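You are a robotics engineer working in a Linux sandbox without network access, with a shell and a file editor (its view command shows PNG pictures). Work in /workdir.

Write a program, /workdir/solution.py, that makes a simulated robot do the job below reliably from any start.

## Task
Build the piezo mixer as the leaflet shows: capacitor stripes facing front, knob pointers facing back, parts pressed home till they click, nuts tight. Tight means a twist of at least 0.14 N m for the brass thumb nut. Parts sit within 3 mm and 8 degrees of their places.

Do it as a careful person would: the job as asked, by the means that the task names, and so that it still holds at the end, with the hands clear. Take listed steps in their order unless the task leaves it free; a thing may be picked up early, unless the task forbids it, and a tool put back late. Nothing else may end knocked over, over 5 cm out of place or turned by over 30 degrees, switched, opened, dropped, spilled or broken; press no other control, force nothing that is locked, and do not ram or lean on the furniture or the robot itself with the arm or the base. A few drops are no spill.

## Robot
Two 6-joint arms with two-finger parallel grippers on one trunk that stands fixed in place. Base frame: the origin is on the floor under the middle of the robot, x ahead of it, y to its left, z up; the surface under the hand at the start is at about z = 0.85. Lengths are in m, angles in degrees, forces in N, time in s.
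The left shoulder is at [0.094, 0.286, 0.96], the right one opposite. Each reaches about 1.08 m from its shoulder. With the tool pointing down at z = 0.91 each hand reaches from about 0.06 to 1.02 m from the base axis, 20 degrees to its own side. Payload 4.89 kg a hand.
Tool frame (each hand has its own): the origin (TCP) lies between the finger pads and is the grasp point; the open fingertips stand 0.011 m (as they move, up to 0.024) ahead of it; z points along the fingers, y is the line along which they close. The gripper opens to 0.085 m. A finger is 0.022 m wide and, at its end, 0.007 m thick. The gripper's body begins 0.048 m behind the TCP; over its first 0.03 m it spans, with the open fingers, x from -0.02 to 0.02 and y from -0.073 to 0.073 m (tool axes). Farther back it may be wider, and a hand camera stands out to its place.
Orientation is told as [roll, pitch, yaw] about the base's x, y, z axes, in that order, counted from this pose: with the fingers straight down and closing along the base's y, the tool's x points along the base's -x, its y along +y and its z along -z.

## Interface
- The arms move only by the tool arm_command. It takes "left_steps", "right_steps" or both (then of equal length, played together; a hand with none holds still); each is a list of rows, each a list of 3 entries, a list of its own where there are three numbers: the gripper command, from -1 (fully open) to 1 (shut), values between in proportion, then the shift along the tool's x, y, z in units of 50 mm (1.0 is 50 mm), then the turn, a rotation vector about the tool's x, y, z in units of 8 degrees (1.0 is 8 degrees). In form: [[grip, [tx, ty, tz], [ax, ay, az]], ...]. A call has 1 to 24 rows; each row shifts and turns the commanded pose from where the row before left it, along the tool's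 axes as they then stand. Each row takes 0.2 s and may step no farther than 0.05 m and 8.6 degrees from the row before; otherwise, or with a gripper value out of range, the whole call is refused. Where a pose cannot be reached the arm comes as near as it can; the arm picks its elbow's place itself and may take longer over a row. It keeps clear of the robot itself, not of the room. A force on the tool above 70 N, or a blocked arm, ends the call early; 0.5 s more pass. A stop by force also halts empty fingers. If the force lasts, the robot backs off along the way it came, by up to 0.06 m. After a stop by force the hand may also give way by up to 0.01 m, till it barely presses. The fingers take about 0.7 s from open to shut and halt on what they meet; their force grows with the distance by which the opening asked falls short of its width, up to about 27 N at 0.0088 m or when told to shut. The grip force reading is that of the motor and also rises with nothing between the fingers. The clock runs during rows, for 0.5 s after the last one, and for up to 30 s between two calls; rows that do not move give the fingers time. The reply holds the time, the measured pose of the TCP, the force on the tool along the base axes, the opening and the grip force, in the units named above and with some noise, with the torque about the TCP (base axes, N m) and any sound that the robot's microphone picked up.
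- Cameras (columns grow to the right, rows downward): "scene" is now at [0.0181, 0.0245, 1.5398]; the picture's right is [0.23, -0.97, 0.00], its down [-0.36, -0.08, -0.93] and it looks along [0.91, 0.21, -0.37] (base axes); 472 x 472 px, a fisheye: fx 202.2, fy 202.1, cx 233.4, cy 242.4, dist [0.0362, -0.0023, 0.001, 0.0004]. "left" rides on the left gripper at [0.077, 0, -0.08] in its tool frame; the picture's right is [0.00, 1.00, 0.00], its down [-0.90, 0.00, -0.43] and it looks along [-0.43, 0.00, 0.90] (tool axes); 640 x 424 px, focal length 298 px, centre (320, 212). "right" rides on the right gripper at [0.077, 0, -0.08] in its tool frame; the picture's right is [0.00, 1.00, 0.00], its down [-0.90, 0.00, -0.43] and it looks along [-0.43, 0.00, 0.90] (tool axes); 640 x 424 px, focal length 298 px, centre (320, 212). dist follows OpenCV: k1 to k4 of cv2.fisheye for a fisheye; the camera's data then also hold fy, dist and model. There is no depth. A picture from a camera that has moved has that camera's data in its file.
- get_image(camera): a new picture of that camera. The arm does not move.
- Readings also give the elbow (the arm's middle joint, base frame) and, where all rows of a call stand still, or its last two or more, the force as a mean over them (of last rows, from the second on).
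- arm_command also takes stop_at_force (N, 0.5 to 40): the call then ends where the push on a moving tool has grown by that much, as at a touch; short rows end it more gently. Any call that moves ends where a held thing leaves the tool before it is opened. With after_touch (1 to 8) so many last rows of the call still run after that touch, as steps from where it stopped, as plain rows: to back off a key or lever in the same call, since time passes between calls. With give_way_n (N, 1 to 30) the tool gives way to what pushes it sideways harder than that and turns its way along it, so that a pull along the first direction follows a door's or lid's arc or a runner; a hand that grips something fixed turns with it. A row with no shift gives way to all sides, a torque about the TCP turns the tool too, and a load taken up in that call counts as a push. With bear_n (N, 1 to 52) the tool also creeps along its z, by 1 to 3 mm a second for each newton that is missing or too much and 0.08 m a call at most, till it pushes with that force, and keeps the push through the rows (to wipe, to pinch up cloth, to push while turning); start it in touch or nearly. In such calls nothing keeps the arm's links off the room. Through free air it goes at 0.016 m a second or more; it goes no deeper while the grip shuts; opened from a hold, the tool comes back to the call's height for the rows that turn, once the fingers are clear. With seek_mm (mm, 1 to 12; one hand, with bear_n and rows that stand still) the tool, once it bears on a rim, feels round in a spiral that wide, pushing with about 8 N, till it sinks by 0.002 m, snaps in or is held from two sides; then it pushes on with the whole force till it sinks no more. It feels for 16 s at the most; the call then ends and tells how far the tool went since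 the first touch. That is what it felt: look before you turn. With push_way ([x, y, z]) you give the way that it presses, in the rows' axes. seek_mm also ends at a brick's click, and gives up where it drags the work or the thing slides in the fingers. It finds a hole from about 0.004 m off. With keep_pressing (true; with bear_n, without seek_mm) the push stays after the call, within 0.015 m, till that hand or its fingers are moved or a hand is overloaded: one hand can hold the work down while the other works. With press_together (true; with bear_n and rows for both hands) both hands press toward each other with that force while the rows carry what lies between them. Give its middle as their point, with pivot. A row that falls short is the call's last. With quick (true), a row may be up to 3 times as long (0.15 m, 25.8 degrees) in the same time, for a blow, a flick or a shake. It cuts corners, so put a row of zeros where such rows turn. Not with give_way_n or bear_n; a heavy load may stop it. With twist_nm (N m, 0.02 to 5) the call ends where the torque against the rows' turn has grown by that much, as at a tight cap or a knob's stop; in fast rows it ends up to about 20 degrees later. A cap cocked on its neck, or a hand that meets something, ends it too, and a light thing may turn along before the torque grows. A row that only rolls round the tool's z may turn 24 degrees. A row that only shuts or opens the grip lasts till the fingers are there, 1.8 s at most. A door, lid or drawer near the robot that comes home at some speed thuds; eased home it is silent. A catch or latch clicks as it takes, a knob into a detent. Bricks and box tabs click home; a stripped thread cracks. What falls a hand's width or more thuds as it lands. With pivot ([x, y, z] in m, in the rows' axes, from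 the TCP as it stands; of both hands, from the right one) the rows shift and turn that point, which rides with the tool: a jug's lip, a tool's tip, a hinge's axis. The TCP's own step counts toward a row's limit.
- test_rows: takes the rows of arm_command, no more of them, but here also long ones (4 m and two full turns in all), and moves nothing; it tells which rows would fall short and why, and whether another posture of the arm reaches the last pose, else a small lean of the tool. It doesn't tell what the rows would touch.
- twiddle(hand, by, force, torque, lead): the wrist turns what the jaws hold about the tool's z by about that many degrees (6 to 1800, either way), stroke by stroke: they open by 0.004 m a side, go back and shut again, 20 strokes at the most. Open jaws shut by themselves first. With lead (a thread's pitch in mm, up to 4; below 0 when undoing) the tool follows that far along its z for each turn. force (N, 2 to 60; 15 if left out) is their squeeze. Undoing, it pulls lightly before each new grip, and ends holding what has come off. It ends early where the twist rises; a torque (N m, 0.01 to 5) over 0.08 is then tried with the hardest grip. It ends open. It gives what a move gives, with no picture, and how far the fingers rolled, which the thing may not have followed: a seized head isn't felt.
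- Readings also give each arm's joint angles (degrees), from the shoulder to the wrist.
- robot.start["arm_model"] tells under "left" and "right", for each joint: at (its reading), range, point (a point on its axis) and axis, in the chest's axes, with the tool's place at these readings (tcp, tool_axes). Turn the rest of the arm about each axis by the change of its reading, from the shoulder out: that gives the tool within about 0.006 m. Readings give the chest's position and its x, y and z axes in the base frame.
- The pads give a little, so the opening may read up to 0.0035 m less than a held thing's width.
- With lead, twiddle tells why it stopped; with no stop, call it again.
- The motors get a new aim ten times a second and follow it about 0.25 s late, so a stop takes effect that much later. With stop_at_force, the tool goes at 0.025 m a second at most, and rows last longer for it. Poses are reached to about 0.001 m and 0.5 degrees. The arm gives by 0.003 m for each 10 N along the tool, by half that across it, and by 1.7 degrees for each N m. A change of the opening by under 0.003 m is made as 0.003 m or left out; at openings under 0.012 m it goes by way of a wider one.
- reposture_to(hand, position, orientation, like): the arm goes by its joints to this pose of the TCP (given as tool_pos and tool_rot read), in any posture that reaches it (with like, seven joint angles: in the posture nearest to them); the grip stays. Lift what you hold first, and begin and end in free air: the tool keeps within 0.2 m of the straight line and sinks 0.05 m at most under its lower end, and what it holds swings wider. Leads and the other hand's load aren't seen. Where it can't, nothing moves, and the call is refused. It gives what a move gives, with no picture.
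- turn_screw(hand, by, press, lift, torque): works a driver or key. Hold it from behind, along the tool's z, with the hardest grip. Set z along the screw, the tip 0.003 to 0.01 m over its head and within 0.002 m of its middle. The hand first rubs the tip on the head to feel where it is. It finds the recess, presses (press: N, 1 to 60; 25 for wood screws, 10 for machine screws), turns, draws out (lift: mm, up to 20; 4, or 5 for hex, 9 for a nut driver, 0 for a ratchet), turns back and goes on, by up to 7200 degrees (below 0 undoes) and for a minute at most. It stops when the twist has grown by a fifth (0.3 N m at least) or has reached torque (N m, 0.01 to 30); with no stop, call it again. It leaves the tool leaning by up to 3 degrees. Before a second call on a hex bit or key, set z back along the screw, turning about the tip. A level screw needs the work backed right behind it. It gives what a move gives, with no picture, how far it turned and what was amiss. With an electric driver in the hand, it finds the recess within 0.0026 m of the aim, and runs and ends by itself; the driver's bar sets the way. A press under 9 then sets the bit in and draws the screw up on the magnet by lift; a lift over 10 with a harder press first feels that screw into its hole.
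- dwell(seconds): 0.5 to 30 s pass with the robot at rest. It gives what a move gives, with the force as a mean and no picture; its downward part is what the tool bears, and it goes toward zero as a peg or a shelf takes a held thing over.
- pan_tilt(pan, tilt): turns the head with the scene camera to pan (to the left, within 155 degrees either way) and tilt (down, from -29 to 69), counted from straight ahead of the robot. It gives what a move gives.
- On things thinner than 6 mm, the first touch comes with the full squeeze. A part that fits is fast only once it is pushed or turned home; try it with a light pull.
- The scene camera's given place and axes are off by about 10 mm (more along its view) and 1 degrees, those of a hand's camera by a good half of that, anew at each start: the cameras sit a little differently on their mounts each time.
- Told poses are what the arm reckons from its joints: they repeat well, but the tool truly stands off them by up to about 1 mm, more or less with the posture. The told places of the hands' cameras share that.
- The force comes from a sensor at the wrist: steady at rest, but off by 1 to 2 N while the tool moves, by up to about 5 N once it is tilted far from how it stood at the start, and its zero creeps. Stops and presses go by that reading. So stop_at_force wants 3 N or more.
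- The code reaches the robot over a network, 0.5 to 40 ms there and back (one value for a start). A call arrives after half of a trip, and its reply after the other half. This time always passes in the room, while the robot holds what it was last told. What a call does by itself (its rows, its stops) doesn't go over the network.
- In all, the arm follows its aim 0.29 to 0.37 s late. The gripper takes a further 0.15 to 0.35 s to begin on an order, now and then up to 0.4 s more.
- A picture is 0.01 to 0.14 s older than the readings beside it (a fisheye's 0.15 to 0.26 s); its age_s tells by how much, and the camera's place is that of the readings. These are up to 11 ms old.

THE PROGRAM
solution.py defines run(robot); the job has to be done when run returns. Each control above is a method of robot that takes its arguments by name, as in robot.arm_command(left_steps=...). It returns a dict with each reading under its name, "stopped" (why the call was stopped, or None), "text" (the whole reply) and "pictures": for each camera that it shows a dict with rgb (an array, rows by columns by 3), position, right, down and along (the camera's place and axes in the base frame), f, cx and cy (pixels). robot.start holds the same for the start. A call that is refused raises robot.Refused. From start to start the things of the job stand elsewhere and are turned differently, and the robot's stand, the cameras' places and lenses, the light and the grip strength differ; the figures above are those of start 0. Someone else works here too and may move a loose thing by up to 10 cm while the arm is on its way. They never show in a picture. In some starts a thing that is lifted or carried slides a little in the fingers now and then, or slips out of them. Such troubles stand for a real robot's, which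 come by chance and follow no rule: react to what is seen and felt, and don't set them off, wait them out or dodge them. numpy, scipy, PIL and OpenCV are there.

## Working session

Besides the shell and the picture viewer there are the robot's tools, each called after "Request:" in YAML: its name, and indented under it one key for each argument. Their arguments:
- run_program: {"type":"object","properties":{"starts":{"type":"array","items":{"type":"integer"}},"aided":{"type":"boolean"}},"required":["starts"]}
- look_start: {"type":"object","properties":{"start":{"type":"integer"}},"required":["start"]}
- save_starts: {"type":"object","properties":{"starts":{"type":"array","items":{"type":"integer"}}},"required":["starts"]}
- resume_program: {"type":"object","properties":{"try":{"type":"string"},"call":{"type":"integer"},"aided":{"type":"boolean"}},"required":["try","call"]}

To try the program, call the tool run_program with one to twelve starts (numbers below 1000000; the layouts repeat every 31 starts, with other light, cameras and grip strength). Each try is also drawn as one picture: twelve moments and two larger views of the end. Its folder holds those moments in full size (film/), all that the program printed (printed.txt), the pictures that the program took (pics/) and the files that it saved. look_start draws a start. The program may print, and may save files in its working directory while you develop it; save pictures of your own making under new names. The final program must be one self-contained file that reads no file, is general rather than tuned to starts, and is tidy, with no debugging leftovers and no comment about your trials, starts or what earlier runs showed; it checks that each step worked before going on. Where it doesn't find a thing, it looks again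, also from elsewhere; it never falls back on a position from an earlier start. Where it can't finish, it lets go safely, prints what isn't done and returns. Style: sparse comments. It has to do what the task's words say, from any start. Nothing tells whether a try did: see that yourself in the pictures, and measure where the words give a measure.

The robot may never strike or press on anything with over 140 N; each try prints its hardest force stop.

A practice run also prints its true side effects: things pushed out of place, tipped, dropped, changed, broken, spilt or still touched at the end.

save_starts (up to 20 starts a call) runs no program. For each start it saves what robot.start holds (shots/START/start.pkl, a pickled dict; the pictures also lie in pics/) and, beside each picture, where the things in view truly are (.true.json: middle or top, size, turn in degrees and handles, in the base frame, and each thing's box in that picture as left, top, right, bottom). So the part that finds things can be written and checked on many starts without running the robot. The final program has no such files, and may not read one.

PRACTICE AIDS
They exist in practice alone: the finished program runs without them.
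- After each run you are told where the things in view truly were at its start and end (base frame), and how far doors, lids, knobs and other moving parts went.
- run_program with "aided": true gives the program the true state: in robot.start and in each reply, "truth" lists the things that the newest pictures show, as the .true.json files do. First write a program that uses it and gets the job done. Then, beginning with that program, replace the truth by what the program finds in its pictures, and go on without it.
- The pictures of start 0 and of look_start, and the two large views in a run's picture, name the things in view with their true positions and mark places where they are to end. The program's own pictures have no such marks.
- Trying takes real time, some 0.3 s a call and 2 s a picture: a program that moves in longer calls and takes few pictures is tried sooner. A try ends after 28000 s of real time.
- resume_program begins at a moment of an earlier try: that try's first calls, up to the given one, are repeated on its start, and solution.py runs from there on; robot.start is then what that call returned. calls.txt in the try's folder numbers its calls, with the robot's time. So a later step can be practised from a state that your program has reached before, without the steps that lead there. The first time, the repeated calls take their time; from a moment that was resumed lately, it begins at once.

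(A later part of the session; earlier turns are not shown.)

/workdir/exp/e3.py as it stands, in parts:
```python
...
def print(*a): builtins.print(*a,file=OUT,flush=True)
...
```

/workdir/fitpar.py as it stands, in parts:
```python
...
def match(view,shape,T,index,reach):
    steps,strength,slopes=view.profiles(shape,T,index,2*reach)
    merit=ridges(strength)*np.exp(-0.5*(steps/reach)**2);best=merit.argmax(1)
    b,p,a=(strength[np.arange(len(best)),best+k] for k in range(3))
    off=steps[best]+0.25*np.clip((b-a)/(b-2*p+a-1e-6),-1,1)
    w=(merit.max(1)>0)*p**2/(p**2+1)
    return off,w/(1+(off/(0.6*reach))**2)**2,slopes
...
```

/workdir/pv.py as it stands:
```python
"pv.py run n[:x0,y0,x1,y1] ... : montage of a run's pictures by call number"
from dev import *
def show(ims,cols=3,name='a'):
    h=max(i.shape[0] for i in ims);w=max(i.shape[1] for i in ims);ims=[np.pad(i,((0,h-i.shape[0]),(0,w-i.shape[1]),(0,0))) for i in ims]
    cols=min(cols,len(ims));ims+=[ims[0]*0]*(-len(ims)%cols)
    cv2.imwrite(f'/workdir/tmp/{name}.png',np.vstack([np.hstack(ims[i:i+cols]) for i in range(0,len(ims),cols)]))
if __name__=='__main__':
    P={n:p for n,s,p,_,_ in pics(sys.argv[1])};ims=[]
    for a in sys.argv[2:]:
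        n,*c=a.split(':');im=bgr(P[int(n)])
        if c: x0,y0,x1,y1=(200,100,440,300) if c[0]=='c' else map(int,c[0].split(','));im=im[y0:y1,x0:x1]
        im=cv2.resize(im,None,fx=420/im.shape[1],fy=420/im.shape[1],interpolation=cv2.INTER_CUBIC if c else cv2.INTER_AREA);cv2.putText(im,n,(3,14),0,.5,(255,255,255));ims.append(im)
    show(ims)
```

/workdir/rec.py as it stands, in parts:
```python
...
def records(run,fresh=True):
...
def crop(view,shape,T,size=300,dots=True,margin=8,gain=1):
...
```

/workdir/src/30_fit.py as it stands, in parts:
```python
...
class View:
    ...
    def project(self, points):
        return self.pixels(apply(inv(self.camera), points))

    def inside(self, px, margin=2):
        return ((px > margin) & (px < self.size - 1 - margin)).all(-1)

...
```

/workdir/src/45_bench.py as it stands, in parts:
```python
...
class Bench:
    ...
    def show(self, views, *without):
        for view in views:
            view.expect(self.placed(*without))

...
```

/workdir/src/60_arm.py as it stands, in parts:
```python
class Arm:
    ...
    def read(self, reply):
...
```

```bash
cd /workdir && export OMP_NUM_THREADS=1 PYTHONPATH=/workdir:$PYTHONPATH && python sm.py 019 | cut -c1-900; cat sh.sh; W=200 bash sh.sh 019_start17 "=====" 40
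```

```text
0 [1290s] bat: L1.4 sk 67s | cap: L2.6 sk 44s | cap: L0.6R9.0 sk 60s | mod: L0.1 sk 53s | redc: L3.3~ L0.5R6.7 noclick tapT 93s | yelc: L0.6R6.8 L0.5R6.7 72s | grec: L0.5~ R0.6L6.7 94s | nut: L0.8 119s | nut: L0.8 123s | nut: L0.8 125s | nut: L2.4 129s | redk: L0.1 y1.1 30s | yelk: L0.5 y2.7 35s | grek: R0.2 y-1.8 36s | bluk: R0.0 y-2.5 28s | blak: L3.3 y-6.1 y0.2
2 [1464s] bat: L5.0~ doubt-capacitor R2.0 sk 103s | cap: L2.4 sk 68s | cap: L1.0R6.7 slid sk 66s | mod: L0.1 sk 51s | redc: L3.4~ R0.7L6.8 sk 102s | yelc: L0.6~ R0.7L6.7 sk 91s | grec: L0.7R7.0 sk 63s | bluc: L3.2~ slid R0.7L6.7 sk 116s | nut: L0.8 122s | nut: L0.8 122s | nut: R0.8 125s | nut: L0.9 128s | redk: L0.5 y-0.7 33s | yelk: R2.7 sk y1.8 39s | grek: L0.3 sk y2.1 56s | bluk: R0.7 sk y0.6 36s | blak: L0.2 y1.6
5 [1534s] bat: L4.9~ R1.0 sk 98s | cap: L0.3 sk 58s | cap: L2.3 sk 47s | mod: L0.2 sk 48s | redc: L1.5~ L0.5R6.6 sk 88s | yelc: L7.7~ L0.5R6.6 sk 92s | grec: L0.6R6.6 sk 62s | bluc: L0.7R6.6 sk 65s | pan: L0.1 slid 40s | nut: R0.8 !!#331 the nut slipped out of the fingers!! L0.8 152s | nut: L0.8 122s | nut: R0.8 !!#464 the nut slides over the thread, so it is upside down!! L0.9 181s | nut: R4.4~ R4.2~ L0.8 slid 198s | redk: L0.1 y4.3 y2.1 43s | yelk: R0.2 y-6.4 y0.2 49s | grek: R0.0 y-6.2 y1.1 44s | bluk: L0.1 y-6.5 y-2.9 50s | blak: R1.8 sk noclick slid tapT y1.8
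14 [1477s] bat: L1.0 sk 62s | cap: L7.2R9.8 !!#48 the fingers didn't close on the capacitor as expected!! L4.7~ R0.4L4.9 sk 147s | cap: L2.3 sk 32s | mod: L4.4 sk 34s | redc: L0.6~ R0.7L6.5 sk 101s | yelc: R3.4L5.7 sk 65s | grec: L2.0~ R0.7L6.5 sk 94s | bluc: L8.3~ R0.6L6.5 sk 97s | pan: L1.3 sk !!#412 the panel didn't find its seat!! L1.2 sk 126s | nut: L0.8 123s | nut: L0.8 124s | nut: L0.9 119s | nut: L0.8 126s | redk: L3.0 y-0. 31s | yelk: L2.9 sk y0.9 28s | grek: R1.4 sk y-3.1 48s | bluk: L0.7 sk y-1.4 46s | blak: R2.3 y7.5 y0.5
15 [1258s] bat: L1.3 sk 62s | cap: L0.2 sk 33s | cap: L2.3 sk 43s | mod: R0.1 sk 37s | redc: L0.6R7.1 sk 67s | yelc: L4.0~ R0.5L6.7 sk 95s | grec: L3.1~ L0.6R6.6 sk 92s | bluc: L1.5~ L0.5R6.6 sk 84s | nut: L0.8 119s | nut: L0.8 122s | nut: L0.8 119s | nut: L0.9 122s | redk: R0.2 y-7.5 y-2.2 46s | yelk: R2.8 y0.6 32s | grek: L0.7 sk y5.2 y-1.4 46s | bluk: R0.3 y-2.4 33s | blak: R0.4 sk y6.7 y1.1
16 [1415s] bat: L2.5~ L0.8 sk 104s | cap: L1.2 sk 39s | cap: L2.2 sk 49s | mod: L4.6~ L0.1 sk 58s | redc: L0.9~ R0.6L6.5 88s | yelc: L0.6R6.6 sk 72s | grec: L2.5~ slid L0.5R6.9 sk 91s | bluc: L2.1~ R0.7L6.6 slid sk 113s | pan: L0.0~ slid R1.3 R1.1 slid 75s | nut: L0.8 132s | nut: L0.8 doubt-black !!#449 the nut slipped out of the fingers!! L0.8 142s | nut: L0.8 120s | nut: R0.8 125s | redk: L0.3 y2.4 38s | yelk: L0.4 L0.4 y1.5 34s | grek: L1.2 y0.8 32s | bluk: L0.2 y5.7 y-2. 41s | blak: L3.1 L3.5 y-0.9
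17 [148s] bat: L7.4~ !!#18 the hand met something on its way down!! L4.0~ !!#27 the hand met something on its way down!! L4.0~ !!#36 the hand met something on its way down!! L4.0~ !!#45 the hand met something on its way down!! L4.0~ !!#53 the hand met something on its way down!! L4.0~ !!#62 the hand met something on its way down!! L4.0~ !!#71 the hand met something on its way down!!
18 [1296s] bat: L1.0 L3.8 sk 70s | cap: L0.2 sk 47s | cap: L2.3 sk 50s | mod: R0.1 sk 45s | redc: L2.6~ R0.6L6.5 sk 97s | yelc: L3.9~ R0.7L6.6 sk 99s | grec: R0.6L6.5 sk 80s | bluc: L1.5~ R0.5L6.6 sk 92s | nut: L0.8 115s | nut: L0.8 122s | nut: L0.8 122s | nut: L0.9 126s | redk: R2.5 sk y-1.7 36s | yelk: L1.9 sk y2.3 37s | grek: L0.0 y3.8 y1.8 39s | bluk: L0.2 y-2.9 30s | blak: R0.0 y1.1
19 [1441s] bat: L1.0 sk 63s | cap: L0.5 sk 55s | cap: L0.4R6.0 sk noclick tapF !!#104 the capacitor didn't click home!! !!#108 the capacitor isn't in its seat!! R2.6L6.5 !!#153 the capacitor sits askew in the fingers!! R0.3L4.4 sk 252s | mod: L0.5 sk 49s | redc: R0.6L6.5 sk 73s | yelc: L0.5~ R0.6L6.5 sk 90s | grec: L4.7~ L0.5R6.9 sk 82s | bluc: L0.7R6.6 sk 64s | nut: L0.8 120s | nut: R0.8 120s | nut: R0.8 122s | nut: L2.4 130s | redk: L0.1 y1. 30s | yelk: L0.2 y0.2 32s | grek: L0.1 sk y2.2 31s | bluk: R0.2 y-2.7 35s | blak: R0.0 y-0.4
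20 [1298s] bat: L1.7 sk 66s | cap: L0.6 sk 43s | cap: L0.6R13.0 sk 78s | mod: L0.2 slid sk 45s | redc: L5.7~ L0.5R6.7 sk 85s | yelc: L4.6~ L0.6R6.7 sk 94s | grec: L0.6R7.1 slid sk 81s | bluc: L0.6R7.6 sk 68s | nut: L0.8 116s | nut: L0.8 130s | nut: L0.8 119s | nut: L0.9 129s | redk: L1.6 L1.4 y-1.4 37s | yelk: L0.1 slid y5.1 y-0.4 39s | grek: L0.3 y1.6 31s | bluk: L0.1 sk y-0. 36s | blak: L2.9 y0.2
21 [1329s] bat: L3.2 sk 65s | cap: L0.2 sk 32s | cap: L2.3 sk 34s | mod: L0.6 sk 42s | redc: L5.7~ R1.2L6.7 sk 96s | yelc: L0.6~ R0.6L6.6 sk 87s | grec: R0.5L6.5 sk 61s | bluc: L3.1~ R0.7L6.5 sk 91s | pan: L1.1 sk sk 58s | nut: L0.8 122s | nut: R0.8 L0.8 slid 141s | nut: L1.0 126s | nut: L0.9 122s | redk: R3.3~ L0.1 sk y0.1 66s | yelk: L0.9 y-0.9 34s | grek: L1.5 y0.4 33s | bluk: R1.4 sk y-1.4 39s | blak: R3.0 sk y6.5 y-0.5
22 [1264s] bat: L3.0 sk 64s | cap: L0.2 sk 36s | cap: L2.2 sk 46s | mod: L0.7 sk 37s | redc: L4.7~ R0.6L6.7 sk 86s | yelc: L3.2~ R0.5L6.7 R0.5L6.6 sk 88s | grec: L2.2~ !!#216 the fingers didn't get round the green card!! L2.1~ R0.5L6.7 sk 108s | bluc: L0.5R6.7 sk 58s | nut: L0.8 !!#349 the nut slipped out of the fingers!! L0.8 136s | nut: R0.8 123s | nut: L0.8 130s | nut: L0.8 117s | redk: L0.3 y6.8 y-0. 40s | yelk: R1.0 sk y-1.9 44s | grek: R1.6 y0.5 29s | bluk: R0.5 y1.3 31s | blak: R0.8 sk y-0.7
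#!/bin/bash
# sh.sh run [from-regex] [lines] : compact log, without plain moves and pictures
f=$(ls -d runs/$1*|head -1)/out.txt
sed -n "/${2:-=====}/,\$p" $f | grep -vE "^#[0-9]+ pic" | grep -E "^[^#]|stopped|heard|went|twiddle${ALL:+|.}" | sed -E "s/'left_steps'/L/; s/'right_steps'/R/; s/'stop_at_force'/sf/; s/stopped in row ([0-9]+) \((left|right) hand\): the force on the tool changed by as much as was asked/STOP@\1/; s/; the commanded pose.*//; s/np.float64//g; s/the (left|right) tool went since the first touch/went/; s/stopped in row [0-9]+ \([a-z]+ hand\)://; s/it sank and bears again, or is held from two sides/SANK/; s/ r[0-9.]+ //; s/array//g; s/-0\. /0 /g; s/\. / /g; s/\.\]/]/g; s/ +/ /g; s/\[ /[/g; s/capacitor/cap/" | cut -c1-${W:-200} | head -${3:-60}
===== battery cpu 64
plan battery False [('left', (7.4), ([-14.9, 0.7, 27.5, 6.4, -0.5, -7.7]))]
 track battery [5.4 -2.6 0 0 0 6.4] f0.40 l0.67 2513 E[-5.3 12.3 -0.6] tilt 0/0 yaw 90.1
 track battery [-0.4 -1.3 0 0 0 -0.6] f0.48 l0.57 4755 E[-5.7 10.9 -0.6] tilt 0/0 yaw 89.4
#18 t58.3 {L: 1, sf: 8} p[0.7814, 0.5573, 0.8918] F[0.1, -0.6, 1.7] w37.9 g0.0 STOP@1
TROUBLE the hand met something on its way down
plan battery False [('left', (4.0), ([-10.3, 0 , 27.6, 6.4, 0 , -7.7]))]
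 track battery [0.5 1.2 0 0 0 0 ] f0.48 l0.70 2555 E[-5.1 12.2 -0.6] tilt 0/0 yaw 89.4
 track battery [-0.6 -1.2 0 0 0 -0.3] f0.47 l0.46 4842 E[-5.7 10.9 -0.6] tilt 0/0 yaw 89.2
#27 t73.3 {L: 1, sf: 8} p[0.7826, 0.5624, 0.8921] F[0.3, -0.7, 1.3] w35.1 g0.1 STOP@1
TROUBLE the hand met something on its way down
plan battery False [('left', (4.0), ([-10.3, 0 , 27.6, 6.4, 0 , -7.7]))]
 track battery [0.3 -0.1 0 0 0 0.3] f0.42 l0.57 2559 E[-5.5 10.8 -0.6] tilt 0/0 yaw 89.5
 track battery [0 0.1 0 0 0 -0.3] f0.51 l0.56 4729 E[-5.4 11 -0.6] tilt 0/0 yaw 89.2
#36 t87.5 {L: 1, sf: 8} p[0.7824, 0.5622, 0.8918] F[0.5, -0.6, 1.3] w35.1 g0.5 STOP@1
TROUBLE the hand met something on its way down
plan battery False [('left', (4.0), ([-10.3, 0 , 27.6, 6.4, 0 , -7.7]))]
 track battery [0.3 1.3 0 0 0 0.2] f0.44 l0.63 2558 E[-5.2 12.3 -0.6] tilt 0/0 yaw 89.4
 track battery [-0.4 -0.7 0 0 0 0.4] f0.43 l0.53 4777 E[-5.6 11.6 -0.6] tilt 0/0 yaw 89.8
#45 t101.7 {L: 1, sf: 8} p[0.7827, 0.5622, 0.892] F[0.5, 0.1, 0.6] w35.1 g0.0 STOP@1
TROUBLE the hand met something on its way down
plan battery False [('left', (4.0), ([-10.3, 0 , 27.6, 6.4, 0 , -7.7]))]
 track battery [0.4 -0.4 0 0 0 -0.6] f0.41 l0.59 2578 E[-5.1 11.2 -0.6] tilt 0/0 yaw 89.2
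 track battery [-0.4 -0.5 0 0 0 0.3] f0.48 l0.57 4763 E[-5.5 10.7 -0.6] tilt 0/0 yaw 89.5
#53 t115.0 {L: 1, sf: 8} p[0.7823, 0.5619, 0.8918] F[0.5, -0.9, 0.8] w35.1 g0.1 STOP@1
TROUBLE the hand met something on its way down
plan battery False [('left', (4.0), ([-10.3, 0 , 27.6, 6.4, 0 , -7.7]))]
 track battery [0.9 0.4 0 0 0 -0.5] f0.44 l0.64 2558 E[-4.6 11.1 -0.6] tilt 0/0 yaw 90.0
 track battery [-0.6 -0.2 0 0 0 0 ] f0.50 l0.54 4788 E[-5.2 10.8 -0.6] tilt 0/0 yaw 90.0
#62 t129.2 {L: 1, sf: 8} p[0.7835, 0.5619, 0.8921] F[0.7, -0.3, 0.8] w35.1 g0.0 STOP@1
TROUBLE the hand met something on its way down
plan battery False [('left', (4.0), ([-10.3, 0 , 27.6, 6.4, 0 , -7.7]))]
 track battery [0.7 1.5 0 0 0 0.1] f0.47 l0.67 2532 E[-5.4 12.4 -0.6] tilt 0/0 yaw 90.1
 track battery [-0.6 -1.3 0 0 0 0.5] f0.47 l0.49 4845 E[-6 11 -0.6] tilt 0/0 yaw 90.6
#71 t143.6 {L: 1, sf: 8} p[0.7832, 0.5629, 0.8919] F[0.9, -0.3, 0.0] w35.1 g0.1 STOP@1
TROUBLE the hand met something on its way down
```

```bash
cd /workdir && export OMP_NUM_THREADS=1 PYTHONPATH=/workdir:$PYTHONPATH && grep -E "found battery" runs/019_start17/out.txt; cat > tmp/k13.py <<'E'
from rec import *
ims=[]
R=records('019_start17')
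for n,name,b,args,truth,tn in R:
    if n<28:
        a=args()
        t=[t for t in b.things if t.name=='battery'][0]
        was=t.pose is None
        getattr(b,name)(*a)
        if name=='track' and tn=='battery': ims.append(crop(a[1][0],t.form.shape,t.pose,margin=25))
        if name=='find' and was:
            for v in a[0]:
                if v.inside(v.project(t.middle),10): ims.append(crop(v,t.form.shape,t.pose,margin=25))
show(ims,4)
E
python tmp/k13.py
```

```text
found battery [777.5 577.8 858.4] [ 0. -0. 10.] True 1.4 E[-10.5  14.8  -0.6] tilt 0/0 yaw 83.6
```

View /workdir/tmp/a.png

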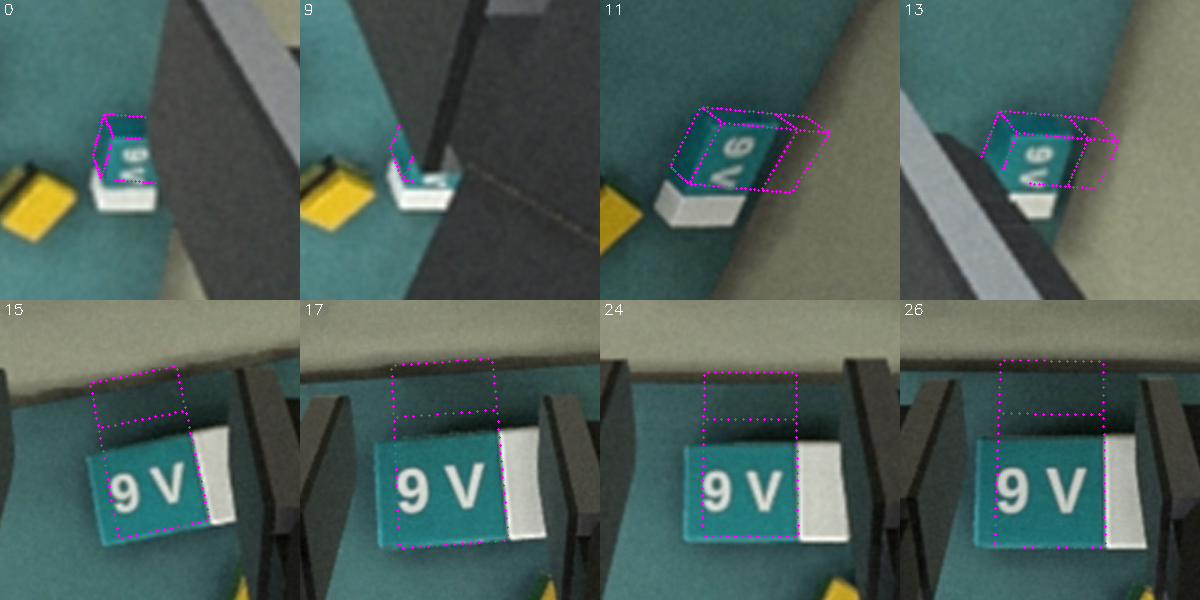

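```bash
cd /workdir && sed -n '/^#18 /,/^#24 /p' runs/019_start17/out.txt | cut -c1-170; cat src/15_colour.py | tail -45
```

```text
#18 t58.3 r2.2  {'left_steps': 1, 'stop_at_force': 8} p[0.7814, 0.5573, 0.8918] F[0.1, -0.6, 1.7] w37.9 g0.0 stopped in row 1 (left hand): the force on the tool changed b
TROUBLE the hand met something on its way down
#19 t59.9 r2.1  {'left_steps': 1, 'stop_at_force': 10} p[0.7806, 0.5443, 0.9066] F[0.6, -1.0, -0.5] w38.4 g0.0
#20 t63.2 r3.1  {'left_steps': 3, 'stop_at_force': 15} p[0.7811, 0.5442, 0.9707] F[0.8, -1.0, -0.5] w38.4 g0.1
#21 t64.7 r1.5  {'right_steps': 1, 'stop_at_force': 10} p[0.3493, -0.38, 1.1013] F[0.4, 0.2, 0.8] w85.3 g0.2
plan battery False [('left', np.float64(4.0), array([-10.3,   0. ,  27.6,   6.4,   0. ,  -7.7]))]
#22 t66.0 r1.2  {'right_steps': 1} p[0.3501, -0.38, 1.0803] F[-0.1, 0.2, 1.3] w85.3 g0.1
#23 t67.8 r1.6  {'left_steps': 1} p[0.782, 0.5625, 0.9708] F[0.7, -0.9, -0.5] w35.1 g0.1
#24 pic left r0.8

def likelihoods():
    """Log likelihoods of colour codes: for each paint, and for a pixel that probably shows that paint."""
    centres = BIN_LOW + BIN_STEP * (np.indices(BINS, np.float32).reshape(3, -1).T + 0.5)
    rows = []
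    for numbers in PAINTS.values():
        root = np.zeros((3, 3))
        root[np.tril_indices(3)] = numbers[3:]
        distance = (((centres - numbers[:3]) @ np.linalg.inv(root).T) ** 2).sum(1)
        rows.append(0.075 / root.diagonal().prod() * (1 + distance / 4) ** -3.5)
    rows = np.float32(rows)
    other = 0.1 * rows.mean(0) + 0.02
    return np.log(rows + 0.5 * other), np.log(0.8 * rows + other)


LIKELIHOOD, GROUND = likelihoods()


def disc(radius):
    return cv2.getStructuringElement(cv2.MORPH_ELLIPSE, (2 * radius + 1, 2 * radius + 1))


def mat_tint(rgb):
    """The mat's colour, with green as 1, in a picture that shows much of it."""
    rgb = rgb[rgb[..., 1] > 35] + 1
    ratio = rgb / rgb[:, 1:2]
    ratio = ratio[(np.abs(np.log(ratio) - (-0.5, 0, 0)) < 0.27).all(1)]
    return np.median(ratio, 0) if len(ratio) > 1000 else np.float32([0.6, 1, 1])


def colour_features(rgb, tint):
    """Each pixel's colour relative to that of the mat around it."""
    rgb = cv2.GaussianBlur(rgb, (0, 0), 0.6) / np.float32(tint)
    total = rgb.sum(2) + 25
    chroma, level = (rgb[..., ::2] - rgb[..., 1:2]) / total[..., None], np.log(total)
    mat = cv2.erode(np.float32(np.abs(chroma).max(2) < 0.04), disc(2))
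    small = cv2.resize(np.dstack([mat * level, mat]), None, fx=0.125, fy=0.125, interpolation=cv2.INTER_AREA)
    near = cv2.GaussianBlur(small, (0, 0), 4) + 0.05 * cv2.GaussianBlur(small, (0, 0), 16)
    near += 0.01 * small.mean((0, 1)) + np.float32([1e-4 * level.mean(), 1e-4])
    return np.dstack([chroma, level - cv2.resize(near[..., 0] / near[..., 1], level.shape[::-1])])


def colour_codes(rgb, tint):
    bins = ((colour_features(rgb, tint) - BIN_LOW) / BIN_STEP).astype(np.int32)
    return np.ravel_multi_index(np.moveaxis(bins, 2, 0), BINS, mode="clip").astype(np.int32)
```

```bash
cd /workdir && cat > tmp/q.py <<'E'
import glob,re,numpy as np,collections
D=collections.defaultdict(list)
for f in sorted(glob.glob('/workdir/runs/01[79]_*/out.txt')):
    n=0
    for l in open(f):
        m=re.match(r'#(\d+)',l)
        if m: n=m[1]
        m=re.match(r'  track ([a-z ]+) \[.*\] f([\d.]+) l([-\d.]+) (\d+) E\[(.*)\] tilt (\d+)/(\d+) yaw ([-\d.]+)',l)
        if m:
            e=np.array(m[5].split(),float);q=float(m[2])+.2*float(m[3])
            k=m[1].split()[-1]
            bad=np.linalg.norm(e[:2])>6.5 or abs(int(m[6])-int(m[7]))>10
            D[k].append((q,bad,f.split('/')[-2],n,e,m[8]))
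for k,v in D.items():
    g=[x[0] for x in v if not x[1]]
    print(k,len(g),np.percentile(g,[0,2,10,50]).round(2),'bad:',[(x[2][2]+x[2][9:],x[3],round(x[0],2)) for x in v if x[1]][:14])
E
python tmp/q.py
```

```text
battery 61 [0.8  0.83 0.95 1.1 ] bad: [('78', '56', 1.15), ('78', '58', 1.08), ('917', '15', 0.53), ('917', '17', 0.59), ('917', '24', 0.62), ('917', '26', 0.56), ('917', '33', 0.53), ('917', '35', 0.62), ('917', '42', 0.57), ('917', '44', 0.54), ('917', '50', 0.53), ('917', '52', 0.59), ('917', '59', 0.57), ('917', '61', 0.61)]
chassis 1041 [0.   0.55 0.79 0.96] bad: [('714', '189', 0.33)]
capacitor 98 [0.6  0.79 0.9  1.05] bad: [('714', '219', -0.38), ('914', '43', 0.88), ('914', '45', 0.87), ('919', '130', 0.77), ('919', '132', 0.7)]
module 42 [1.09 1.09 1.12 1.25] bad: []
card 250 [0.82 0.88 0.95 1.07] bad: [('75', '130', -0.38), ('76', '253', -0.38), ('90', '184', -0.39), ('922', '174', -0.38)]
panel 42 [0.7  0.74 1.11 1.28] bad: [('714', '674', 0.53), ('714', '676', 0.58), ('714', '678', 0.6), ('714', '680', 0.55), ('714', '682', 0.55), ('714', '684', 0.57), ('714', '686', 0.57), ('714', '688', 0.57), ('714', '690', 0.57), ('714', '692', 0.82), ('714', '694', 0.95), ('916', '358', 0.62)]
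nut 191 [-0.25  0.98  1.08  1.21] bad: [('75', '389', 1.27), ('75', '391', 1.22), ('75', '471', 1.23), ('75', '473', 1.18), ('75', '613', 1.27), ('75', '615', 1.18), ('75', '696', 1.23), ('75', '698', 1.18), ('921', '397', -0.38), ('95', '450', 1.27), ('95', '452', 1.22)]
knob 167 [0.87 0.92 0.99 1.08] bad: [('920', '560', -0.39)]
```

```bash
cd /workdir && W=175 bash sh.sh 019_start14 "===== panel" 45; echo; W=175 bash sh.sh 019_start21 "===== panel" 28
```

```text
===== panel cpu 126
plan panel True [('left', (1.3), ([0 , 3.8, 27.1, 0 , 1.7, -9.8]))]
 track panel [-2 -0.9 1.7 -0.1 -0.2 -0.2] f0.92 l1.92 100927 E[-0.4 0 1.2] tilt 0/0 yaw 0.6
 track panel [0.2 0.1 -0.4 0 0.1 0 ] f0.86 l1.93 145082 E[-0.2 0.1 0.8] tilt 0/0 yaw 0.5
 held panel [0 0 0 0 0 -0] f0.66 l1.89 E[-0.1 0.3 0.8] tilt 0/0 yaw 0.6
 alt [-0.1 0 0.2 0 -0.2 0 ] 0.01
 held panel [0.1 0 0 0 0 -0.1] f0.64 l1.77 E[0.1 0.8 0.3] tilt 0/0 yaw 0.1
 alt [0.1 0 0.2 0 0.1 -0.1] 0.01
 track chassis [0.1 -0.2 0 0 0 0.2] f0.53 l1.12 28495 E[0.3 0.2 0 ] tilt 0/0 yaw 0.3
 held panel [0 0 0 0 0 -0] f0.64 l1.80 E[0 -0.3 0.2] tilt 0/0 yaw 0.7
 alt [0 0 0 0 -0.1 0 ] 0.00
 track chassis [2.8 0 0 0 0 0.3] f0.52 l1.67 9250 E[3 0.2 0 ] tilt 0/0 yaw 0.6
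#378 t674.9 {L: 9, sf: 5} p[0.7763, 0.1754, 0.9476] F[-0.2, 0.5, -1.1] w54.1 g24.5 STOP@5
 touched [-0.4 0.3 11 0.3 -0.3 -0.4] E[-0.5 0.5 0.2] tilt 0/0 yaw 0.2
 pressed False [-0.4 0.2 10.8 0.2 -0.4 -0.4] E[-0.4 0.3 0.1] tilt 0/0 yaw 0.2
 held panel [0 0 0 0 0 -0] f0.68 l1.79 E[0 -0.2 0.5] tilt 0/1 yaw 0.7
 alt [0 0 -0.2 0 0.5 -0.1] 0.04
 track chassis [-2.8 -0.4 0 0 0 -0.4] f0.52 l1.25 29759 E[0.2 -0.2 0 ] tilt 0/0 yaw 0.2
 held panel [0.1 0 0 0 0.1 0 ] f0.69 l1.79 E[-0.5 0.2 0.4] tilt 0/1 yaw 0.2
 alt [0.1 0 -0.2 0 0.4 0 ] 0.03
 track chassis [2.3 0 0 0 0 0 ] f0.60 l1.59 8908 E[2.5 -0.2 0 ] tilt 0/0 yaw 0.2
#390 t690.0 {L: 9, sf: 5} p[0.7784, 0.1737, 0.9502] F[-0.3, 0.5, -1.3] w54.1 g24.7 STOP@5
 touched [2.1 -1 13.6 0.3 0 -0.1] E[0.6 -0.2 -0.2] tilt 0/2 yaw 0.1
#391 t694.2 {L: 6, 'bear_n': 8, 'seek_mm': 3} p[0.7759, 0.1737, 0.9419] F[-0.4, 0.0, -0.5] w54.1 g24.7 went: [-0.0028, -0.0002, -0.0073] SANK
 pressed False [-0.1 0.1 5.2 2.5 -0.5 -0.6] E[0.3 0.5 -0.6] tilt 3/2 yaw 0.6
 held panel [-0.1 0 -0.1 0 0 0.1] f0.58 l1.76 E[1 0.1 -0.6] tilt 0/1 yaw 0.0
 alt [0 0.1 -0.7 0 0.5 0.1] 0.12
 track chassis [-2.1 0 0 0 0 0.3] f0.47 l1.08 28572 E[0.4 -0.2 0 ] tilt 0/0 yaw 0.5
 held panel [0.1 0 -0.1 0 0 0 ] f0.60 l1.79 E[0.1 0.2 -0.7] tilt 0/0 yaw 0.6
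 alt [0.2 0 -0.7 0 0.4 0 ] 0.10
 track chassis [1.5 0 0 0 0 0.2] f0.54 l1.68 9055 E[1.9 -0.1 0 ] tilt 0/0 yaw 0.6
#402 t708.8 {L: 9, sf: 5} p[0.776, 0.1749, 0.9459] F[-0.3, 0.0, -0.3] w54.1 g24.4 STOP@7
 touched [0.4 -0.1 9.4 -0.4 -0.2 0.1] E[0.3 0.8 -0.4] tilt 0/1 yaw 0.7
 pressed False [0.5 -0.2 8.9 -0.5 -0.5 0 ] E[0.4 0.8 0.1] tilt 1/1 yaw 0.7
 held panel [-0.1 0 -0.1 0 0 0 ] f0.60 l1.77 E[0.7 0.5 -0.5] tilt 0/0 yaw 0.6
 alt [0.1 0 -0.6 0 0.5 0 ] 0.08
 track chassis [-1.5 -0.3 0 0 0 -0.3] f0.50 l1.17 29397 E[0.5 -0.5 0 ] tilt 0/0 yaw 0.3
 held panel [0 0 0 0 0.1 0 ] f0.62 l1.78 E[0.6 -0.2 -0.4] tilt 0/1 yaw 0.1
 alt [0.2 0 -0.6 0 0.5 0 ] 0.08
 track chassis [2 0 0 0 0 -0] f0.60 l1.70 9194 E[2.5 -0.5 0 ] tilt 0/0 yaw 0.3
#411 t720.9 {L: 9, sf: 5} p[0.7764, 0.1747, 0.9468] F[-0.4, 0.3, -0.4] w54.1 g24.8 STOP@6
 touched [0.4 0.2 10.4 0.1 -0.3 -0.3] E[0.8 0.7 -0.3] tilt 0/0 yaw 0.0
 pressed False [0.7 0.1 10.2 0 -0.5 -0.3] E[0.1 0.6 -0.5] tilt 1/0 yaw 0.0
TROUBLE the panel didn't find its seat
#417 t733.9 {L: 13, sf: 4} p[0.9444, 0.1615, 0.8892] F[-0.7, 0.7, -0.6] w54.1 g24.5 STOP@10

===== panel cpu 112
plan panel True [('left', (1.1), ([0 , 3.8, 27.1, 0 , 1.7, -9.8]))]
 track panel [0.7 0.4 0.6 -0.1 0.2 0.1] f0.81 l1.93 97299 E[0.3 0.2 1.3] tilt 1/0 yaw -0.1
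 track panel [-0.4 -0.3 -0.2 0 0 0 ] f0.71 l1.93 142240 E[-0.1 -0.1 1.1] tilt 1/0 yaw -0.1
 held panel [0.2 -0.1 0 0 0 0 ] f0.58 l1.86 E[-0.3 -0.4 1.1] tilt 1/0 yaw -0.2
 alt [0.2 -0.1 0.3 0 0.1 0 ] 0.01
 held panel [0.1 0 0 0 0 0 ] f0.56 l1.73 E[0.3 0.2 0.7] tilt 0/0 yaw -0.1
 alt [0.2 -0.1 0.4 0 0.1 0 ] 0.03
 track chassis [-0.4 0.1 0 0 0 0.1] f0.55 l1.13 46544 E[0.5 0 0 ] tilt 0/0 yaw -0.4
 held panel [0.1 0 0 0 0 0 ] f0.58 l1.78 E[0.3 0.1 0.8] tilt 0/1 yaw 0.4
 alt [0.1 0 0.2 0 0.1 0 ] 0.01
 track chassis [3.4 0 0 0 0 0 ] f0.57 l1.56 11322 E[3.9 0 0 ] tilt 0/0 yaw -0.4
#316 t555.4 {L: 9, sf: 5} p[0.7858, 0.1835, 0.9487] F[0.1, 0.3, -2.8] w54.0 g43.2 STOP@5
 touched [-0.8 0.5 11.9 0.1 0.3 0 ] E[0.2 -0.5 0.1] tilt 0/1 yaw -0.4
#317 t559.2 {L: 6, 'bear_n': 8, 'seek_mm': 2} p[0.7838, 0.1847, 0.942] F[-0.5, -0.2, -1.7] w54.0 g43.0 went: [-0.0014, 0.0013, -0.0056] SANK
 pressed False [-1.5 0.2 5.5 -3 -0.6 0.5] E[0.3 -0.2 -0.3] tilt 3/2 yaw 0.0
 held panel [-0.1 0.1 0 0 0 0.2] f0.49 l1.74 E[0.2 0.4 0.1] tilt 0/1 yaw -0.6
 alt [-0.1 0.1 -0.3 0 -0.2 0.2] 0.01
 track chassis [-3.1 0.1 0 0 0 -0.1] f0.52 l1.18 43197 E[0.8 0.1 0 ] tilt 0/0 yaw -0.5
 held panel [0 0 0 0 0 0] f0.53 l1.77 E[-0.3 -0.2 0.5] tilt 0/1 yaw -0.5
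 alt [0.1 0 -0.2 0 0 0.1] 0.01
 track chassis [3.4 0 0 0 0 0.1] f0.67 l1.59 11249 E[4.1 0 0 ] tilt 0/0 yaw -0.4
#329 t575.2 {L: 9, sf: 5} p[0.786, 0.1828, 0.9491] F[-0.1, 0.1, -2.7] w54.0 g43.2 STOP@4
 touched [-0.8 -0.3 12.4 -0.1 0.3 -0.4] E[0.4 -0.2 -0.4] tilt 0/1 yaw 0.2
#330 t579.9 {L: 6, 'bear_n': 8, 'seek_mm': 3} p[0.7835, 0.184, 0.9368] F[0.4, -2.6, -1.4] w54.0 g43.7 went: [-0.0022, 0.0013, -0.0116] SANK
 pressed False [-2.7 0.7 -0.1 -0.4 -0.5 -0.2] E[0.4 -0.2 -0.9] tilt 1/0 yaw -0.6
 seated panel [-2.6 0.6 0.6 0 0 -0.2] f0.67 l1.77 E[0.5 -0.3 0.9] tilt 0/0 yaw -0.6
===== nut cpu 121
```

```bash
cd /workdir && cat > tmp/q2.py <<'E'
import glob,re,numpy as np,sys
for f in sorted(glob.glob('/workdir/runs/01[3479]_*/out.txt')):
    s=open(f).read()
    if '===== panel' not in s: continue
    s=s.split('===== panel')[1].split('=====')[0]
    tr=[];out=[]
    for l in s.splitlines():
        m=re.match(r'  track chassis \[(.*?)\] f([\d.]+) l([-\d.]+) (\d+) E\[(.*)\] tilt (\d+)/(\d+) yaw ([-\d.]+)',l)
        if m: tr.append((np.array(m[1].split(),float)[[0,1,5]],int(m[4])//1000,np.array(m[5].split(),float)[:2],m[8]))
        m=re.match(r'  (touched|pressed \w+) \[(.*?)\]',l)
        if m and 'touched' in l and len(tr)>1: out.append(f"E1{tr[-2][2]} y{tr[-2][3]} a{tr[-2][1]} d2{tr[-1][0]} a{tr[-1][1]} h{m[2].split()[2]}")
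        elif m and out: out[-1]+=' ->'+m[2].split()[2]
    print(f.split('/')[-2].replace('_start',' '),' | '.join(out[:1]).replace('. ',' ').replace('  ',' '),len(out))
E
python tmp/q2.py
```

```text
013 0 E1[0.3 0.9] y-0.0 a40 d2[0 0 0.] a0 h0 ->-0.7 1
013 1 E1[0.9 1.9] y-0.6 a40 d2[ 0.1 -0.3 -0.1] a0 h0.8 ->-0.2 1
013 3 E1[ 0.1 -0.5] y0.4 a56 d2[-0.4 -0.1 0 ] a5 h0.7 ->0.5 1
013 4 E1[ 0.2 -0.2] y-0.2 a48 d2[ 0.6 -1.2 0 ] a0 h1.1 ->0.5 1
014 11 E1[-0.4 -0 ] y0.3 a36 d2[0 0 0.] a0 h0.2 ->-0.7 1
014 12 E1[ 1.9 -0.6] y-1.2 a17 d2[-0.7 -0  0.9] a8 h0.3 ->0.2 1
014 9 E1[1.6 0.4] y0.4 a40 d2[0 0 0.] a0 h0.4 ->0.3 1
017 10 E1[-0.1 -1.3] y-0.3 a16 d2[-0.2 0.5 -0.1] a16 h0.7 ->0.4 1
017 13 E1[ 0.3 -0.2] y0.2 a32 d2[0 0 0.] a0 h0.2 ->-0.7 1
017 14 E1[ 0.3 -0.3] y0.4 a35 d2[-0.1 0.1 0 ] a42 h0.9 ->0.6 1
017 5 E1[0 0.3] y-0.3 a40 d2[0 0 0.] a0 h0.9 ->0.6 1
017 6 E1[0.3 1.1] y0.2 a40 d2[-0 -0.4 0.1] a0 h0.4 ->-0. 1
017 7 E1[-0.3 -0.4] y0.4 a46 d2[-0.8 0.3 -0.1] a0 h0.2 ->0. 1
017 8 E1[-1.2 -0.5] y0.1 a20 d2[0 0 0.] a0 h0.4 ->0.1 1
019 0 E1[-0.3 1 ] y-0.2 a44 d2[0 0.2 0.4] a0 h0.2 ->-0.5 1
019 14 E1[0.3 0.2] y0.3 a28 d2[2.8 0 0.3] a9 h11 ->10.8 5
019 15 E1[-0 -0.2] y0.3 a37 d2[0 0 0.] a0 h1.1 ->1. 1
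019 16 E1[-0.1 -1.1] y-0.5 a51 d2[-0.2 -0.2 0.2] a16 h0.8 ->0.5 1
019 18 E1[0.2 0.3] y0.2 a32 d2[ 1.4 -0 -0.3] a0 h0.6 ->0.1 1
019 19 E1[ 0.9 -0.4] y-0.2 a37 d2[0 0 0.] a0 h0.2 ->0. 1
019 2 E1[-0.2 -0.8] y0.1 a29 d2[ 0.2 -2.1 -0.1] a8 h10 ->6. 4
019 20 E1[-1.2 0.2] y-0.2 a34 d2[0 0 0.] a0 h0.5 ->0. 1
019 21 E1[0.5 0 ] y-0.4 a46 d2[3.4 0 0 ] a11 h11.9 ->5.5 2
019 22 E1[-0.2 -0.7] y0.4 a39 d2[0 0 0.] a0 h1.2 ->0.9 1
019 5 E1[-0.2 0.3] y-0.4 a40 d2[0 0 0.] a0 h0.9 ->0.5 1
```

```bash
cd /workdir && awk '/===== capacitor/{c++} c==2' runs/019_start19/out.txt > tmp/x.txt; mkdir -p runs/zz && cp tmp/x.txt runs/zz/out.txt; W=165 bash sh.sh zz "=====" 62 | grep -v "^ alt"
```

```text
===== cap cpu 76
plan cap True [('left', (0.4), ([16.3, 1.4, -1 , -10 , -0.9, 0 ])), ('right', (6.0), ([0 , 0 , 38.3, 0 , 0 , -10 ]))]
 track cap [-0.1 -0.7 0 0 0 -0.8] f0.78 l1.48 1393 E[-0.1 0 -0.4] tilt 90/90 yaw 16.2
 track cap [-0.2 -0.7 0 0 0 0.9] f0.74 l1.37 2620 E[-0.1 -0.6 -0.4] tilt 90/90 yaw 17.2
 held cap [-0.1 -0.1 0 0 0 0 ] f0.65 l0.62 E[0.4 -0.6 -0.4] tilt 90/90 yaw -87.8
 held cap [-0.2 -0.1 0 0 0 0 ] f0.71 l0.77 E[-0.4 -1.4 1.2] tilt 45/45 yaw -4.3
 offered [0.1 0 0 0.1 0.3 -0.3] f0.73 l1.21 E[-0.4 -1.3 1.2] tilt 45/45 yaw -4.9
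 offered [0 0 0 0 0.1 -0.1] f0.72 l1.26 E[-0.3 -1.3 1.2] tilt 45/45 yaw -5.0
 held cap [0.6 0 0.1 0 0 0.4] f0.61 l1.23 E[-0.3 -1.7 0.7] tilt 45/45 yaw -6.0
 held cap [0.3 0 0.1 0 0 0.3] f0.63 l0.43 E[-1.1 1.7 2 ] tilt 0/1 yaw -5.1
 track chassis [-1.5 0.1 0 0 0 0.3] f0.64 l1.15 81807 E[-0.4 0.1 0 ] tilt 0/0 yaw 0.1
 held cap [0 0 0 0 0 0.2] f0.59 l0.68 E[-0.7 1.6 1.5] tilt 0/1 yaw -5.3
 track chassis [-0.1 -0.1 0 0 0 0.1] f0.59 l0.93 129460 E[-0.5 0 0 ] tilt 0/0 yaw 0.2
#94 t186.2 {R: 6, sf: 5} p[0.6201, 0.2255, 0.9229] F[0.1, 2.2, 0.4] w22.0 g41.0 STOP@3
 touched [-0.6 1.1 9.3 0 0 0 ] E[-1.2 1.3 1.3] tilt 0/2 yaw -6.8
#95 t200.5 {R: 6, 'bear_n': 27, 'seek_mm': 2} p[0.6194, 0.216, 0.9115] F[0.1, 0.9, 1.8] w21.6 g40.6 went: [-0.0008, -0.009, -0.0112] SANK
 pressed False [-1.1 -3.6 -2.1 -3.9 2.5 0.2] E[-1.3 -1.7 -6.2] tilt 5/36 yaw -11.6
 held cap [0 0 0 0 0 0] f0.21 l0.14 E[-1.2 -1.8 -6.2] tilt 5/36 yaw -11.6
#99 t207.2 {R: 6, sf: 4} p[0.6216, 0.2237, 0.9114] F[-1.8, -0.5, 1.9] w21.6 g40.9 STOP@3
 tapped False -12.300795370769112
TROUBLE the cap didn't click home
 track chassis [0.1 0.1 0 0 0 -0.1] f0.67 l1.04 89309 E[-0.4 0.1 0 ] tilt 0/0 yaw 0.1
 seated cap [0.7 0.7 -1.5 0 0 -107.9] f0.15 l-1.61 E[-0.6 -40.9 -1.5] tilt 0/0 yaw -107.8
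TROUBLE the cap isn't in its seat
 end f0.28 pins 1.64
 end f0.36 pins 1.54
found cap [511.6 221.4 882.4] [-3.8 -3.2 8.7] False 1.45 E[-110.4 -45.6 -2.6] tilt 30/0 yaw 118.0
 end f0.69 pins 0.27
 end f0.54 pins 0.44
found cap [654.7 179 867.6] [-6 -3.5 7.2] False 0.92 E[-2.3 -1 -2.4] tilt 44/57 yaw 9.7
 end f0.41 pins -0.71
 end f0.43 pins -0.36
found cap [661 179 874] [-7.3 -6.8 0 ] True 0.65 E[4 -1 4] tilt 90/57 yaw -26.2
plan cap True [('right', (2.6), ([-12.8, -12.8, -1 , 7.1, 7.1, 0 ])), ('left', (6.5), ([0 , 0 , 38.3, 0 , 0 , -10 ]))]
 track cap [-4.3 1.6 0 0 0 -5.3] f0.51 l1.29 1492 E[0.1 1.4 4 ] tilt 90/57 yaw -31.5
 track cap [0.3 -0.3 0 0 0 -1 ] f0.45 l1.24 2313 E[0.5 1.3 4 ] tilt 90/57 yaw -32.5
 held cap [0 -0.2 0 0 0 0 ] f0.42 l0.55 E[0.5 1.3 4 ] tilt 90/57 yaw -32.3
 held cap [0.1 0 0 0 0 0 ] f0.36 l1.13 E[-0.1 -2.5 2.6] tilt 45/12 yaw -10.9
 offered [0.3 -2.4 0.9 0 0.8 0.8] f0.46 l0.61 E[0.2 -5 3.4] tilt 45/13 yaw -9.8
 offered [0.4 -0.8 0.2 0 0.3 0.3] f0.44 l0.74 E[0.6 -5.8 3.7] tilt 45/13 yaw -9.3
 held cap [-0.2 0.1 0 0 0 0.4] f0.34 l0.21 E[2.1 -3.4 4.4] tilt 45/18 yaw -2.8
 held cap [-0.1 0.1 0 0 0 0.9] f0.38 l-1.22 E[-5.2 3.1 0.7] tilt 0/29 yaw 5.2
TROUBLE the cap sits askew in the fingers
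#158 t314.8 {L: 13, sf: 4} p[0.4098, 0.0303, 0.8962] F[-0.3, 0.5, 1.0] w22.3 g40.5 STOP@8
 end f0.70 pins -1.27
 end f0.66 pins 0.16
found cap [402.4 35.7 860.8] [2 9.8 0 ] True 1.35 E[0.4 -0.3 -0.2] tilt 90/90 yaw -88.2
 end f0.73 pins 0.60
 end f0.67 pins 0.43
found cap [402.2 35 860.8] [3.7 9.3 0 ] True 1.25 E[0.2 -1 -0.2] tilt 90/90 yaw 89.6
plan cap True [('right', (0.3), ([5.6, 15.3, -1 , -3.4, -9.4, 0 ])), ('left', (4.4), ([0 , 0 , 38.3, 0 , 0 , -10 ]))]
 track cap [-1.4 1.2 0 0 0 -0.5] f0.77 l1.44 1343 E[-1.2 0.3 -0.2] tilt 90/90 yaw 89.2
```

```bash
cd /workdir && export OMP_NUM_THREADS=1 PYTHONPATH=/workdir:$PYTHONPATH && sed -n '/^#88 /,/^#100 /p' runs/019_start19/out.txt | grep "^#" | cut -c1-150; cat > tmp/k14.py <<'E'
from rec import *
ims=[]
lo,hi=map(int,sys.argv[2:4])
for n,name,b,args,truth,tn in records(sys.argv[1]):
    if lo<=n<=hi and tn and tn!='chassis':
        a=args();t=a[0];v=a[1] if name=='track_held' else a[1][0]
        T0=t.pose;getattr(b,name)(*a)
        ims.append(crop(v,t.form.shape,T0 if t.pose is None else t.pose,margin=int(sys.argv[4]) if len(sys.argv)>4 else 30))
show(ims[:12],4)
E
python tmp/k14.py 019_start19 70 132 40
```

```text
#88 t178.3 r6.2  {'right_steps': 24} p[0.6207, 0.1831, 0.9898] F[0.3, 0.2, -0.2] w22.0 g40.7
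#89 t180.2 r2.1  {'right_steps': 6} p[0.6211, 0.224, 0.9826] F[0.1, -0.1, -0.1] w22.0 g40.6
#90 pic right r0.9
#91 t183.6 r4.1  {'right_steps': 2, 'stop_at_force': 6} p[0.6207, 0.2246, 0.9281] F[0.1, 0.6, 0.3] w22.0 g40.9
#92 pic right r1.3
#93 t185.0 r2.0  {'right_steps': 1, 'stop_at_force': 6} p[0.6207, 0.2246, 0.9231] F[-0.3, -0.2, 0.7] w22.0 g40.3
#94 t186.2 r1.7  {'right_steps': 6, 'stop_at_force': 5} p[0.6201, 0.2255, 0.9229] F[0.1, 2.2, 0.4] w22.0 g41.0 stopped in row 3 (right hand): the forc
#95 t200.5 r25.4  {'right_steps': 6, 'bear_n': 27, 'seek_mm': 2} p[0.6194, 0.216, 0.9115] F[0.1, 0.9, 1.8] w21.6 g40.6 the right tool went since the f
#96 t203.3 r6.9  {'right_steps': 11, 'bear_n': 6} p[0.6212, 0.2233, 0.9114] F[-1.0, -5.0, 7.2] w21.6 g40.4
#97 t206.0 r5.4  {'right_steps': 10, 'bear_n': 27} p[0.6213, 0.2234, 0.9114] F[-3.4, -8.5, 27.2] w21.6 g41.0
#98 pic right r1.1
#99 t207.2 r2.7  {'right_steps': 6, 'stop_at_force': 4} p[0.6216, 0.2237, 0.9114] F[-1.8, -0.5, 1.9] w21.6 g40.9 stopped in row 3 (right hand): the fo
#100 t208.7 r2.7  {'right_steps': 1} p[0.6212, 0.2247, 0.9113] F[-0.4, 0.1, -0.4] w28.4 g0.0
```

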